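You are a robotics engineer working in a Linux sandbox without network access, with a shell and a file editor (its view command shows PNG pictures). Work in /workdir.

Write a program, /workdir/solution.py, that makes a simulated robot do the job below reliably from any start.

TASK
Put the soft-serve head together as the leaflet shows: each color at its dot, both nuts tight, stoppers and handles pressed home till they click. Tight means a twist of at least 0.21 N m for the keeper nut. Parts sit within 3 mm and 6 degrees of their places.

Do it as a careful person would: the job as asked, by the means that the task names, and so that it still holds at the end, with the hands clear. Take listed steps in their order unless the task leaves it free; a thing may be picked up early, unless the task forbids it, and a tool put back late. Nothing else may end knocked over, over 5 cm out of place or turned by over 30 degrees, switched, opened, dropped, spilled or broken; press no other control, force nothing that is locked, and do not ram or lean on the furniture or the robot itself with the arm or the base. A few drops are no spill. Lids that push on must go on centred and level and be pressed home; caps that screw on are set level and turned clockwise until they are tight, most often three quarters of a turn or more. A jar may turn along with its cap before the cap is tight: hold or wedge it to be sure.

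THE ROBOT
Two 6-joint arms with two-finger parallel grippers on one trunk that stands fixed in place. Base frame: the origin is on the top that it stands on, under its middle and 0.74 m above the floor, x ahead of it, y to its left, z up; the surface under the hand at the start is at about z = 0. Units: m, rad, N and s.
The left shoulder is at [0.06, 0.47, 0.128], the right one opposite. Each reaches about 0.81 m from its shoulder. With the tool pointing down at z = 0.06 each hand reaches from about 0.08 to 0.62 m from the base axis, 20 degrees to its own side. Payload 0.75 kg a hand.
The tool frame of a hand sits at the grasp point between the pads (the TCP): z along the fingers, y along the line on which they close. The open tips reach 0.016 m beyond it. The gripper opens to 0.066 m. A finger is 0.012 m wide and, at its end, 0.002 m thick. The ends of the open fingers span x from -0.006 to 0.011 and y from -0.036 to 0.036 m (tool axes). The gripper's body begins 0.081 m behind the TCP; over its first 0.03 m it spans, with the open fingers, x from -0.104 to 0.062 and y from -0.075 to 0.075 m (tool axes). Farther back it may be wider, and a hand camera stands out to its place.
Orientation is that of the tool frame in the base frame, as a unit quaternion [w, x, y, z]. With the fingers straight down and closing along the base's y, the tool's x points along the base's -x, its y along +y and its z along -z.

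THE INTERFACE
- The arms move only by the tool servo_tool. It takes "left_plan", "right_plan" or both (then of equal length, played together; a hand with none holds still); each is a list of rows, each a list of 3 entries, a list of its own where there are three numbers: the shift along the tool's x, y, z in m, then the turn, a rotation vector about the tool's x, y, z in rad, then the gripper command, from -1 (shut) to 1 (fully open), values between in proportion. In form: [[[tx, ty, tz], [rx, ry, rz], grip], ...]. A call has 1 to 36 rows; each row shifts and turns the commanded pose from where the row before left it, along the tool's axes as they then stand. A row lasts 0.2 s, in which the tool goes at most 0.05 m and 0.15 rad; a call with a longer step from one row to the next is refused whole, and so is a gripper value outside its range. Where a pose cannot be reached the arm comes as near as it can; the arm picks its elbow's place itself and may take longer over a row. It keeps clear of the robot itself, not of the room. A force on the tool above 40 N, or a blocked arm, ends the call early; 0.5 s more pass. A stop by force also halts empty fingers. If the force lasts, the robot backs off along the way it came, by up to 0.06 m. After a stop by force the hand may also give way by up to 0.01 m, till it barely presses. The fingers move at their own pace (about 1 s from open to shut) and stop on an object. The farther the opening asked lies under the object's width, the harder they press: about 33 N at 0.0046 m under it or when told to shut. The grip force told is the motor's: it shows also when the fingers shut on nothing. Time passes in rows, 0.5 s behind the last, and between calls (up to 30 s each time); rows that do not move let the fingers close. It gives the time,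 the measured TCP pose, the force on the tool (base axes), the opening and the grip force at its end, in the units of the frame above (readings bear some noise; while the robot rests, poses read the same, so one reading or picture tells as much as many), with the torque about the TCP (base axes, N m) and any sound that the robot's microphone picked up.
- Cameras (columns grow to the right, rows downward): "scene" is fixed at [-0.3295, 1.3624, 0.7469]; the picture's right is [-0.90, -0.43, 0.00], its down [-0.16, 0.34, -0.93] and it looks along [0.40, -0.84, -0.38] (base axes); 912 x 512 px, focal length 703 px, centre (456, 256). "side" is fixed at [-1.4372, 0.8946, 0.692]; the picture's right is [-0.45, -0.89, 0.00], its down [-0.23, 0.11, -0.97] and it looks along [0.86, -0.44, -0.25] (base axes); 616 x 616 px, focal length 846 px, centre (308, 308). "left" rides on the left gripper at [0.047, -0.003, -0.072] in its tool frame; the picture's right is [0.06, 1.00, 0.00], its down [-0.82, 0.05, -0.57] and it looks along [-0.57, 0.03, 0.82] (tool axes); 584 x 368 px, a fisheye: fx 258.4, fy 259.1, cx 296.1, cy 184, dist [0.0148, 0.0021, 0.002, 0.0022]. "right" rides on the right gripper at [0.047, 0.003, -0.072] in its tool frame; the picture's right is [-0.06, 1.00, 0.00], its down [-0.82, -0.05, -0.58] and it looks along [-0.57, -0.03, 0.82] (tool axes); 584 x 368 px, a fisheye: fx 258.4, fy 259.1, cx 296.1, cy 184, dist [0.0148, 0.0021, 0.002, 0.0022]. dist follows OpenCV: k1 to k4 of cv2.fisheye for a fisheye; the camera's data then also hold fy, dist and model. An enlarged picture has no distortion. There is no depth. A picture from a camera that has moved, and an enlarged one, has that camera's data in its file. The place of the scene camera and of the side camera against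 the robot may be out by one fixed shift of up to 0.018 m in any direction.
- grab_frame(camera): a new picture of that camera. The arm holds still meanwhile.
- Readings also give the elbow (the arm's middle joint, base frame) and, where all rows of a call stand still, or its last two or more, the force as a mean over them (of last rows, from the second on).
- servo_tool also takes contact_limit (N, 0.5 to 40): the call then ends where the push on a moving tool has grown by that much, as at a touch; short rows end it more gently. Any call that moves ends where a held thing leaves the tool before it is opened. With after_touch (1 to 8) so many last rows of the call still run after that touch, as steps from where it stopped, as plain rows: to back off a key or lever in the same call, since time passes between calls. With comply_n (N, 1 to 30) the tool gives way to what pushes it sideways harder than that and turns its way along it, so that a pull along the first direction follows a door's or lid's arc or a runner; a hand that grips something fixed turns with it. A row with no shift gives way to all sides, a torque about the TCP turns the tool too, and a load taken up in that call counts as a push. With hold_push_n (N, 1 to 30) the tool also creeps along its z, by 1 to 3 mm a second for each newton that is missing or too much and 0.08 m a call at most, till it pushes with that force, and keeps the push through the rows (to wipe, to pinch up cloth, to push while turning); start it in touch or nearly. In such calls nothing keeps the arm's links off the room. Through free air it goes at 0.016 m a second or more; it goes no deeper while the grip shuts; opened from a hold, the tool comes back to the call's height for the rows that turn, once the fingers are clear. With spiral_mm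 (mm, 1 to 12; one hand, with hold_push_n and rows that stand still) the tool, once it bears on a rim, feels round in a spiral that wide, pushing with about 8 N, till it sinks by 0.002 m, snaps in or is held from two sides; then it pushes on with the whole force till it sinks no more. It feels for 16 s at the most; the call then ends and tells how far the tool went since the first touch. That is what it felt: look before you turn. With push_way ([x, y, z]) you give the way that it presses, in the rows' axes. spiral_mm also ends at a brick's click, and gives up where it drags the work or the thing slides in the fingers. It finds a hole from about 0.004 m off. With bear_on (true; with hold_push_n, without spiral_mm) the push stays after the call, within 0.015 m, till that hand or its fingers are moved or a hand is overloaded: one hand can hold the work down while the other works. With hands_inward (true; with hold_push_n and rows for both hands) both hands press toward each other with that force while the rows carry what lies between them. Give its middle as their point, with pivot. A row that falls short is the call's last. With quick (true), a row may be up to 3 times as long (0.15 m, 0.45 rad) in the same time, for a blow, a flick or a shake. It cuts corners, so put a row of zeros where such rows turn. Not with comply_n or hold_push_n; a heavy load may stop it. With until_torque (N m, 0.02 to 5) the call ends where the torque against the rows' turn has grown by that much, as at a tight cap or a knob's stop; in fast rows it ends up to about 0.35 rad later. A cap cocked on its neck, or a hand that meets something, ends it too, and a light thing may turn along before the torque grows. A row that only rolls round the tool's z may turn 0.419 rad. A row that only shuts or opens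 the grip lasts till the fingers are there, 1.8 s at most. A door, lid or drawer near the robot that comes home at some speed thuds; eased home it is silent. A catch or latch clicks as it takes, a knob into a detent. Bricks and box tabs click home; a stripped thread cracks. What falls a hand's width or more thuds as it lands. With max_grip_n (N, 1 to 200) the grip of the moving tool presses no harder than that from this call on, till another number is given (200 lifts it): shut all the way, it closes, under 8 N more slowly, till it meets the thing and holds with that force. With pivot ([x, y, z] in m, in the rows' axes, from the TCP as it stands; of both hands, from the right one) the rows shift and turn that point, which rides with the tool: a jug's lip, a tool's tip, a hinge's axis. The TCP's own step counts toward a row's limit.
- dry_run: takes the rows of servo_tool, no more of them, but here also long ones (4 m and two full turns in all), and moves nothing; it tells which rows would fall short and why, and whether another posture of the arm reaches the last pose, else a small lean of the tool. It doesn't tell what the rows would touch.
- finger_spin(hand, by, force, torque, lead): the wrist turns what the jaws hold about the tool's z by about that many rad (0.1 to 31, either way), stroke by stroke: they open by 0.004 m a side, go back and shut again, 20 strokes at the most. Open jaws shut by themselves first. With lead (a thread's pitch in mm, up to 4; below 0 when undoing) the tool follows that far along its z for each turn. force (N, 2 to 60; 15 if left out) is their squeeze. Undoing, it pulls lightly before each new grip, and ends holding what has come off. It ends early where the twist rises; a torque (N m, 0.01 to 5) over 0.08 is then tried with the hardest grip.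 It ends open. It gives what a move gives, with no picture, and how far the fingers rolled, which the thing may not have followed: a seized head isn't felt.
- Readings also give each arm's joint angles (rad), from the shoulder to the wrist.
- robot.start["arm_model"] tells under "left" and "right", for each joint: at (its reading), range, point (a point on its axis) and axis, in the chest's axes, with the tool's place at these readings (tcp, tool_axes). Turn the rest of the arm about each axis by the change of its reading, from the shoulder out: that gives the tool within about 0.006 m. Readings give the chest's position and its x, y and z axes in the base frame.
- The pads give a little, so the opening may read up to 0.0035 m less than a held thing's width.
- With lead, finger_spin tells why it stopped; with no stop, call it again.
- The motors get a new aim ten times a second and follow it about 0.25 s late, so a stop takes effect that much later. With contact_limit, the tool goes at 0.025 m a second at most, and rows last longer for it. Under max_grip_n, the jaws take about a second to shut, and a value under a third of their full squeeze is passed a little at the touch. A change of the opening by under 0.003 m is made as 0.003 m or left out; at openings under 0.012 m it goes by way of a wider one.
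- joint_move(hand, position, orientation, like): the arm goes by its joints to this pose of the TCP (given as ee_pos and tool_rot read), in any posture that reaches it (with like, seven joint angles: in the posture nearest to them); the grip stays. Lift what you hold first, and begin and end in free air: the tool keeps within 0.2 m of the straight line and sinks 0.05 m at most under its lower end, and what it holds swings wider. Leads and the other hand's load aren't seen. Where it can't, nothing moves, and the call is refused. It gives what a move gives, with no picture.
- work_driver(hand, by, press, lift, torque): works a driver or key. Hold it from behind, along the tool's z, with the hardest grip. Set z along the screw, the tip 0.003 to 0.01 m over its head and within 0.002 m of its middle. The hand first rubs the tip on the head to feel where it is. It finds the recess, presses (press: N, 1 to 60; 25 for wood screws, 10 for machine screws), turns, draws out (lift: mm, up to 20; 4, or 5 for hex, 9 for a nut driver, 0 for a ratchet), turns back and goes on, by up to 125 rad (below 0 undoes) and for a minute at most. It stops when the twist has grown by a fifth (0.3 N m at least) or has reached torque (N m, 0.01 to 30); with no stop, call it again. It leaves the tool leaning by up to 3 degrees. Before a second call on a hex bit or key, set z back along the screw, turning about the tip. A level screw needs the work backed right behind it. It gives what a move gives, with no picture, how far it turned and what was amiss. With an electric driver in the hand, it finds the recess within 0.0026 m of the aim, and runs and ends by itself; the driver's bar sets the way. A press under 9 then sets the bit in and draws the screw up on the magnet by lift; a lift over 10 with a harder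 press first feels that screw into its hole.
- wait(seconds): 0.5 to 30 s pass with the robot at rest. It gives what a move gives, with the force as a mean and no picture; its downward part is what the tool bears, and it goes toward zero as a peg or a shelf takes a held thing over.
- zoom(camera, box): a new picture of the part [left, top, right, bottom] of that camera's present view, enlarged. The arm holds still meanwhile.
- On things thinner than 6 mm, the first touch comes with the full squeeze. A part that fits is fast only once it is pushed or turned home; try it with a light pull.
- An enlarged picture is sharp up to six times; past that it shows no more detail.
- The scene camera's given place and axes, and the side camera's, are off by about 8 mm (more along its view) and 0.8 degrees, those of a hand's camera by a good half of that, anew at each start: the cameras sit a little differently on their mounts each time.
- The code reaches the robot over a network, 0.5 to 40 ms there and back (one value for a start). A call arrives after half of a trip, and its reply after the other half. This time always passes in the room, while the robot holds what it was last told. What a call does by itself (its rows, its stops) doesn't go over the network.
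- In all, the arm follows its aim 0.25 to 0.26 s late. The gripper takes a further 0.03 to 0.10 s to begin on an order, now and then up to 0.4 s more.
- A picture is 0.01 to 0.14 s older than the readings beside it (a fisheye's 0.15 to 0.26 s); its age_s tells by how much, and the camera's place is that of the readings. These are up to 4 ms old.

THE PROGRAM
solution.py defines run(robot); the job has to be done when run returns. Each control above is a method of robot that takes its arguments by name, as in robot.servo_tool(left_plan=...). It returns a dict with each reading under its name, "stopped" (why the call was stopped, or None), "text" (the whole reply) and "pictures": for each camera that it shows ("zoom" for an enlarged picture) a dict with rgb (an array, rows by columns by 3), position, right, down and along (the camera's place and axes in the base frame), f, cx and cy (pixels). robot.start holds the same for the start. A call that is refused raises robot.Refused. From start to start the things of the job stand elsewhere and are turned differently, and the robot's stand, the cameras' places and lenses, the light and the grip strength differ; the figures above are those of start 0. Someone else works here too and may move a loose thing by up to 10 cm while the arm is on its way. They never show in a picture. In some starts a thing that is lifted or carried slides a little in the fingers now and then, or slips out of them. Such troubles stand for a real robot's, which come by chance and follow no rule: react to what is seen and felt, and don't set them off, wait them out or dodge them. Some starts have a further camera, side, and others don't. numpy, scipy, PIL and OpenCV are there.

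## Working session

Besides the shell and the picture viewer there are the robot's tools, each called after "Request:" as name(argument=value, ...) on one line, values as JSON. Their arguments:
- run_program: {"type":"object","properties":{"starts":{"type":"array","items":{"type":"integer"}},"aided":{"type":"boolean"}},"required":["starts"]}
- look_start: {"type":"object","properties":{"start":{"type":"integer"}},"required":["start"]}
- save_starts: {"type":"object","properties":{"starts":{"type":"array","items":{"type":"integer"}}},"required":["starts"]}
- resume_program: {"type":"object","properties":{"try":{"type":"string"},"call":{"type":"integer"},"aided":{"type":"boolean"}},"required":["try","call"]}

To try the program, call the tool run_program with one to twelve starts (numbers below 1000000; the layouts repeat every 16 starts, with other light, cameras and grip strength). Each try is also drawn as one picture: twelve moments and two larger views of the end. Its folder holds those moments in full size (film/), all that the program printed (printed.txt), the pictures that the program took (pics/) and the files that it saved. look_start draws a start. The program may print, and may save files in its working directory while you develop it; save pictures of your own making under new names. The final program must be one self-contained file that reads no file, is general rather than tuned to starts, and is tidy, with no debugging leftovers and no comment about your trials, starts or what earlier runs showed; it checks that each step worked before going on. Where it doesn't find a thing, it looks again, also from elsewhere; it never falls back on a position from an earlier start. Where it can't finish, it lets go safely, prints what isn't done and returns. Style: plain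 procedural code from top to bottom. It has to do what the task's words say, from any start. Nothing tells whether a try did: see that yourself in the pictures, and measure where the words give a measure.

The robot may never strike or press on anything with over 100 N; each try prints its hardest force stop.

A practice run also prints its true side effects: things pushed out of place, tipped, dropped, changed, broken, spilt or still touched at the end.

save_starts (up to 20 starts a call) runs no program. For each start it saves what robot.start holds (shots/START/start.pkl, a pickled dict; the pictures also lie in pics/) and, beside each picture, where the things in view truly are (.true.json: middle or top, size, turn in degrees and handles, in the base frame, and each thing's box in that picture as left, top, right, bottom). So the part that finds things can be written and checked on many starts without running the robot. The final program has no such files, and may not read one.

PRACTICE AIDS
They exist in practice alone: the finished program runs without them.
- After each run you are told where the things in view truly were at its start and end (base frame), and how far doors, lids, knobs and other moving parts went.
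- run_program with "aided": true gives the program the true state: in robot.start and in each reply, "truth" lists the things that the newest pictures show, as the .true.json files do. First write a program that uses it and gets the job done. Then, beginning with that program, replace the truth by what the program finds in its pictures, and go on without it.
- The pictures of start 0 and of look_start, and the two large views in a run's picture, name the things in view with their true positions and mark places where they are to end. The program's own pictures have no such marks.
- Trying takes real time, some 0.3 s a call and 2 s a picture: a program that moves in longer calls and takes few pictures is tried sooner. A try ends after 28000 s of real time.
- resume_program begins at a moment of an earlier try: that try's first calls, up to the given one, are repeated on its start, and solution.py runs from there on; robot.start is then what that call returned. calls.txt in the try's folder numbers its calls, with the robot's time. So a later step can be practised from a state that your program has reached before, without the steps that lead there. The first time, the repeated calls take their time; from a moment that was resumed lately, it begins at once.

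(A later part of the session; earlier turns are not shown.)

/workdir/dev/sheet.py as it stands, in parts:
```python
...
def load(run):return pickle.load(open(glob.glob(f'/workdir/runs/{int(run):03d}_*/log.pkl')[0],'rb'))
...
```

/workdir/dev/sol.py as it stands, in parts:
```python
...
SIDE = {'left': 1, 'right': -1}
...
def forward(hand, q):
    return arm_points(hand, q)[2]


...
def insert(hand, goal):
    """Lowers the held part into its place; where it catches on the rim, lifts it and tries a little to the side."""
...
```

```bash
cd /workdir && for s in 0 1 3 4 5 7 8 9 10 12; do echo -n "$s: "; grep -h "   press" runs/021_start$s/log.txt | awk '{printf "%s  ", $(NF-1)}'; echo; done; grep -h "heard" runs/021_*/log.txt | sed 's/.*heard/heard/' | sort | uniq -c; grep -h "tight" runs/021_*/log.txt | sed 's/np.float64//g' | cut -c1-150
```

```text
0: 1.2/0.6/24,2  1.5/0.4/28,10  
1: 1.3/0.5/32,16  0.5/0.2/12,6  
3: 1.4/0.1/28,13  1.0/0.6/21,3  
4: 1.2/0.4/17,14  1.7/0.5/16,4  1.8/0.7/21,2  1.6/1.2/29,1  1.6/0.9/18,2  
5: 1.0/0.5/17,2  1.4/0.5/12,4  
7: 1.5/0.8/15,2  1.2/0.4/10,1  1.6/0.7/14,0  1.3/0.2/12,2  1.7/0.8/19,1  
8: 0.8/0.3/18,8  1.2/0.1/29,10  
9: 1.2/0.3/27,9  1.1/0.3/16,5  
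10: 1.2/0.4/31,8  1.2/0.4/23,10  1.7/0.1/25,3  1.2/0.2/13,3  
12: 1.5/0.2/16,2  1.2/0.4/15,2  
     28 heard: snap
   tight 38.0 [0, 0, (0.12), (0.23), (0.31), (0.37), (0.42), (0.41), (0.49), (0.47)] 0.083
   tight 43.5 [0, 0, (0.15), (0.19), (0.24), (0.23), (0.24), (0.27), (0.31), (0.33), (0.38), (0.4), (0.41), (0.47), (0.56)] 0.083
   tight 38.1 [0, 0, (0.13), (0.25), (0.31), (0.33), (0.42), (0.5), (0.5)] 0.086
   tight 38.3 [0, 0, (0.14), (0.2), (0.2), (0.28), (0.31), (0.38), (0.42), (0.43), (0.46)] 0.08
   tight 38.3 [0, 0, (0.13), (0.22), (0.09), (0.17), (0.26), (0.25), (0.31), (0.29), (0.33), (0.37), (0.45), (0.41), (0.51), (0.52)] 0.091
   tight 38.6 [0, 0, (0.02), (0.37), (0.39), (0.41), (0.47), (0.47)] 0.096
   tight 38.5 [0, 0, (0.11), (0.4), (0.37), (0.38), (0.43), (0.37), (0.34), (0.29), (0.24), (0.2), (0.16), (0.22), (0.25), (0.38), (0.47), (0.47)] 0.0
```

```bash
cd /workdir && cat dev/stiff.py; cd dev; python3 stiff.py 2>&1 | tail -30; grep -h "   press" ../runs/021_start1/log.txt ../runs/021_start10/log.txt ../runs/021_start4/log.txt
```

```text
import sys,glob; sys.path.insert(0,'/workdir/dev')
from sol import *
def jac(hand,q):
    here, moved = forward(hand, q), forward(hand, q + 1e-5 * np.eye(6))
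    spin = Rotation.from_matrix(moved[:, :3, :3] @ here[:3, :3].T).as_rotvec()
    return np.hstack([moved[:, :3, 3] - here[:3, 3], spin]).T / 1e-5
DL=[];DT=[];S=[]
for d in sorted(glob.glob('runs/021_*')):
  R=pickle.load(open(d+'/rec.pkl','rb')); i=0
  while i<len(R):
    if R[i][5]=='press_home':
        j=i
        while R[j+1][5]=='press_home': j+=1
        a,b=R[i-2],R[j]; i=j
        tau=lambda x:-jac(x[0],x[2]).T@np.r_[x[3],x[4]]
        DL.append((b[1]-b[2])-(a[1]-a[2])); DT.append(tau(b)-tau(a)); S.append(d[-2:])
        if len(S)<12: print(d[-2:],(DL[-1]*1000).round(),DT[-1].round(2),(DT[-1]/DL[-1]).round(),(b[3]-a[3]).round(),(b[4]-a[4]).round(1))
    i+=1
DL=np.array(DL);DT=np.array(DT); K=(DL*DT).sum(0)/(DL*DL).sum(0); print(K,(DT-K*DL).std(0),DT.std(0))
/workdir/dev/stiff.py:19: RuntimeWarning: invalid value encountered in scalar divide
  DL=np.array(DL);DT=np.array(DT); K=(DL*DT).sum(0)/(DL*DL).sum(0); print(K,(DT-K*DL).std(0),DT.std(0))
numpy/_core/_methods.py:222: RuntimeWarning: Degrees of freedom <= 0 for slice
  ret = _var(a, axis=axis, dtype=dtype, out=out, ddof=ddof,
numpy/_core/_methods.py:180: RuntimeWarning: invalid value encountered in divide
  arrmean = um.true_divide(arrmean, div, out=arrmean,
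numpy/_core/_methods.py:214: RuntimeWarning: invalid value encountered in scalar divide
  ret = ret.dtype.type(ret / rcount)
nan nan nan
   press -0.0/0.0/9,5 0.1/0.2/12,4 0.1/0.3/15,8 0.2/0.3/20,9 0.2/0.2/21,11 0.3/0.2/24,10 0.3/0.1/27,14 0.3/0.1/29,14 0.3/0.1/29,17 0.4/0.1/31,18 1.3/0.5/32,16 True
   press -0.0/0.0/6,2 0.2/0.2/8,2 0.3/0.2/11,4 0.3/0.3/12,5 0.5/0.2/12,6 True
   press -0.0/0.0/7,6 0.2/0.3/10,3 0.2/0.3/11,7 0.3/0.5/13,10 0.3/0.4/17,8 0.3/0.4/19,6 0.3/0.4/20,11 0.3/0.4/22,9 0.4/0.4/23,13 0.4/0.5/27,10 0.4/0.5/26,10 0.5/0.6/29,12 0.5/0.6/29,10 0.5/0.6/30,9 1.2/0.4/31,8 True
   press -0.0/0.0/6,1 0.1/0.1/12,5 0.2/0.2/15,5 0.3/0.4/18,5 0.4/0.3/22,7 1.2/0.4/23,10 True
   press -0.0/0.0/5,5 0.2/0.2/7,5 0.4/0.6/4,1 0.3/0.6/4,4 0.5/0.5/6,2 0.6/0.5/11,3 0.7/0.1/14,3 0.8/0.9/13,5 0.8/0.9/16,2 1.1/0.3/18,3 1.2/0.7/18,3 1.1/0.3/22,4 1.7/0.1/25,3 True
   press -0.0/0.0/7,1 -0.1/0.3/10,0 0.1/0.6/10,2 0.0/0.5/11,1 0.3/0.5/13,1 1.2/0.2/13,3 True
   press -0.0/0.0/7,3 0.0/0.1/9,2 0.0/0.6/12,5 0.0/0.6/11,8 0.0/0.4/15,9 0.1/0.7/17,14 0.1/0.6/16,15 0.1/0.7/17,14 1.2/0.4/17,14 True
   press -0.0/0.0/5,0 0.1/0.1/8,0 0.3/0.3/11,2 0.4/0.3/13,5 0.5/0.4/15,7 1.7/0.5/16,4 True
   press -0.0/0.0/4,5 -0.0/0.3/6,5 0.1/0.1/8,4 0.2/0.1/8,4 0.3/0.7/10,5 0.1/1.1/8,4 0.4/0.6/11,0 0.4/0.6/13,1 0.8/1.1/17,1 0.8/0.9/18,0 0.8/0.6/20,4 0.9/0.8/20,0 1.8/0.7/21,2 True
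   press -0.0/0.0/7,5 0.1/0.2/7,5 0.1/0.3/8,1 0.2/0.4/9,1 0.4/0.6/12,4 0.4/0.5/11,3 0.4/0.2/12,7 0.3/0.4/14,5 0.4/0.4/18,1 0.5/0.6/20,3 0.6/0.5/21,2 0.7/0.4/19,7 0.7/0.4/24,2 0.8/0.7/23,7 0.8/0.7/26,2 1.6/1.2/29,1 True
   press -0.0/0.0/6,1 0.3/0.8/9,0 0.6/0.3/12,0 0.7/0.7/10,2 0.7/0.6/13,3 0.9/1.0/14,5 0.9/0.7/15,3 1.0/0.7/18,2 1.6/0.9/18,2 True
```

```bash
cd /workdir && python3 dev/stiff.py 2>&1 | tail -30; cat > dev/stiff2.py <<'EOF'
import sys,glob; sys.path.insert(0,'/workdir/dev')
from sol import *
def jac(hand,q):
    here, moved = forward(hand, q), forward(hand, q + 1e-5 * np.eye(6))
    spin = Rotation.from_matrix(moved[:, :3, :3] @ here[:3, :3].T).as_rotvec()
    return np.hstack([moved[:, :3, 3] - here[:3, 3], spin]).T / 1e-5
for d in sorted(glob.glob('runs/021_*')):
  R=pickle.load(open(d+'/rec.pkl','rb'))
  for hand in SIDE:
    X_=[(x[1]-x[2], -jac(x[0],x[2]).T@np.r_[x[3],x[4]], x[2]) for x in R if x[0]==hand and not x[6] and np.abs(x[1]-x[2]).max()<.12]
    L=np.array([x[0] for x in X_]); T=np.array([x[1] for x in X_]); Q=np.array([x[2] for x in X_])
    out=[];res=[]
    for j in range(6):
        G=np.stack([L[:,j],np.ones(len(L)),np.sin(Q[:,1]+.196),np.sin(Q[:,1]+Q[:,2]),np.sin(Q[:,1]+Q[:,2]+Q[:,4])],1)
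        c=np.linalg.lstsq(G,T[:,j],rcond=None)[0]; out.append(c[0]); res.append((T[:,j]-G@c).std())
    print(d[-2:],hand,len(L),np.round(out,1),np.round(res,2),T.std(0).round(2))
EOF
python3 dev/stiff2.py
```

```text
t0 [ -4.  43.  18. -39.  11.   8.] [-0.96 11.99  8.38 -2.67  1.27  0.08] [268. 280. 454.  68. 118.  11.] [ 1.  4. 20.] [ 0.2 -0.1 -0. ]
t0 [ 11.  31.   7. -44. -31.   3.] [ 1.19 10.76  3.89 -2.81 -3.06 -0.07] [108. 342. 557.  63.  99. -22.] [-3. -8. 22.] [-0.   0.1  0.1]
t1 [ -9.  41.   1.  31. -30.  14.] [-0.61 10.49  2.6   2.28 -4.66  0.11] [  68.  254. 4001.   74.  157.    8.] [-7.  9. 26.] [ 0.1  0.2 -0.1]
t1 [  6.  20.  -9. -27.  -3.  -8.] [-0.46  4.34  0.96 -0.74 -1.74 -0.14] [ -78.  213. -106.   28.  515.   18.] [-5. -6.  8.] [-0.2  0.1  0. ]
10 [ 15.  37.  21. -58. -23.  -8.] [ 1.59 13.8   5.88 -3.71 -2.68 -0.13] [105. 372. 286.  64. 115.  16.] [-1. -8. 27.] [0.  0.3 0. ]
10 [ 11.  20.   3. -35. -23. -20.] [ 0.84  7.98  1.82 -1.64 -3.51 -0.14] [ 75. 394. 626.  47. 153.   7.] [-4. -9. 20.] [-0.1  0.1 -0.1]
10 [  8.  51.  13. -48.   2.   5.] [-0.28 10.77  5.43 -3.66 -1.01  0.14] [ -33.  209.  424.   77. -620.   27.] [-2. -2. 21.] [0.2 0.  0. ]
10 [-5. 21. 10.  4. 12. -5.] [-0.57  3.51  2.59 -0.31  0.9  -0.02] [116. 166. 269. -88.  77.   4.] [-2. -1.  6.] [ 0.5 -0.2 -0. ]
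12 [  6.   7.  10. -25. -15. -22.] [ 0.24  5.64  2.05 -1.47 -1.52 -0.25] [ 37. 788. 198.  60. 103.  11.] [-2. -4. 12.] [-0.2  0.2  0.1]
12 [  5.  15.   1. -22. -11. -13.] [-0.06  5.08  2.11 -1.46 -1.46 -0.18] [ -12.  334. 1615.   67.  133.   13.] [-1. -1. 12.] [-0.3  0.   0.1]
t3 [  7.  50.  14. -42.  -7.   2.] [ 0.72 15.68  6.99 -2.09 -0.88 -0.12] [106. 312. 482.  50. 133. -60.] [ -6. -13.  26.] [0.1 0.3 0.1]
[ 53.3155 270.1028 302.2918  61.0763 115.9857  10.0278] [0.5667 2.1844 1.7389 0.4245 0.7002 0.0724] [0.655  3.3576 1.9444 2.0558 1.5416 0.1311]
t0 left 248 [ -6.3  -9.4  43.5   3.  -22.7   0.1] [0.26 0.58 0.84 0.11 0.68 0.03] [0.26 0.59 1.03 0.11 0.75 0.03]
t0 right 150 [ 23.3 208.6 118.7  65.9  67.5   5. ] [0.36 1.89 1.31 0.31 0.59 0.04] [0.37 3.71 1.84 0.83 0.98 0.05]
t1 left 165 [ 14.  206.9  99.2  52.5  55.    6.5] [0.25 2.19 1.78 0.24 0.95 0.04] [0.25 4.41 2.83 0.52 1.34 0.07]
t1 right 61 [ 30.9  75.   51.2  34.5 -12.3   2.7] [0.41 1.3  0.97 0.29 0.65 0.04] [0.44 1.65 1.15 0.39 0.7  0.04]
10 left 290 [10.2 20.5 54.7  0.3  3.6  1.1] [0.25 0.83 0.89 0.1  0.62 0.02] [0.25 0.89 1.14 0.1  0.71 0.02]
10 right 418 [ 30.5 144.6  69.5  58.   31.7   3.6] [0.3  1.66 1.12 0.3  0.68 0.05] [0.34 2.62 1.33 0.68 0.76 0.05]
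12 left 198 [ -7.2  -0.9  53.   -2.5 -33.9   0.2] [0.32 0.72 0.87 0.13 0.78 0.02] [0.32 0.73 1.15 0.13 0.9  0.02]
12 right 200 [11.  40.9 49.9 31.   0.8  3.2] [0.26 0.98 0.76 0.27 0.51 0.03] [0.27 1.1  0.98 0.35 0.55 0.04]
t3 left 462 [  3.4   2.9  34.7   2.6 -21.5   0.1] [0.21 0.88 1.   0.09 0.7  0.02] [0.21 0.88 1.19 0.09 0.78 0.02]
t3 right 302 [ 13.6 148.   76.2  35.   12.    3. ] [0.28 2.16 1.16 0.34 0.62 0.04] [0.29 3.13 1.45 0.47 0.67 0.05]
t4 left 318 [11.1 28.3 42.4 59.   6.   1.7] [0.33 1.32 1.11 0.25 0.78 0.02] [0.34 1.4  1.28 0.49 0.86 0.03]
t4 right 361 [ 29.6 136.1  58.8  59.2  14.6   2.6] [0.38 1.7  1.2  0.39 0.56 0.04] [0.4  2.56 1.42 0.71 0.58 0.05]
t5 left 316 [ -0.1  11.2  31.1   2.5 -13.6  -0.2] [0.2  0.66 0.73 0.1  0.5  0.02] [0.2  0.68 0.84 0.1  0.52 0.02]
t5 right 394 [ 2.1 96.7 54.5 21.5  2.4  0.3] [0.26 1.11 0.77 0.21 0.37 0.03] [0.28 1.56 1.03 0.27 0.42 0.03]
t7 left 276 [  7.8 -10.9  45.3   5.6  -7.4   0.8] [0.23 0.57 0.91 0.1  0.74 0.02] [0.24 0.58 1.1  0.11 0.82 0.03]
t7 right 345 [  4.1 113.5  89.5  27.7   7.5   1.1] [0.34 1.41 1.09 0.32 0.43 0.04] [0.34 2.01 1.44 0.41 0.46 0.04]
t8 left 217 [  9.    3.   71.7   4.5 -22.3   0.4] [0.27 0.99 1.02 0.1  0.72 0.02] [0.27 0.99 1.31 0.1  0.78 0.02]
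t8 right 247 [ 3.  77.3 48.  41.9 34.4  2.5] [0.32 1.41 0.72 0.28 0.65 0.03] [0.34 1.75 0.88 0.41 0.77 0.04]
t9 left 153 [ -4.9  13.7  93.2   1.6 -24.5   1.1] [0.26 1.79 1.19 0.08 0.88 0.02] [0.27 1.84 1.8  0.09 1.03 0.03]
t9 right 101 [  3.6 165.7  73.9  57.3  51.4   6.4] [0.36 2.04 1.09 0.34 0.86 0.06] [0.37 3.57 1.48 0.9  1.02 0.09]
```

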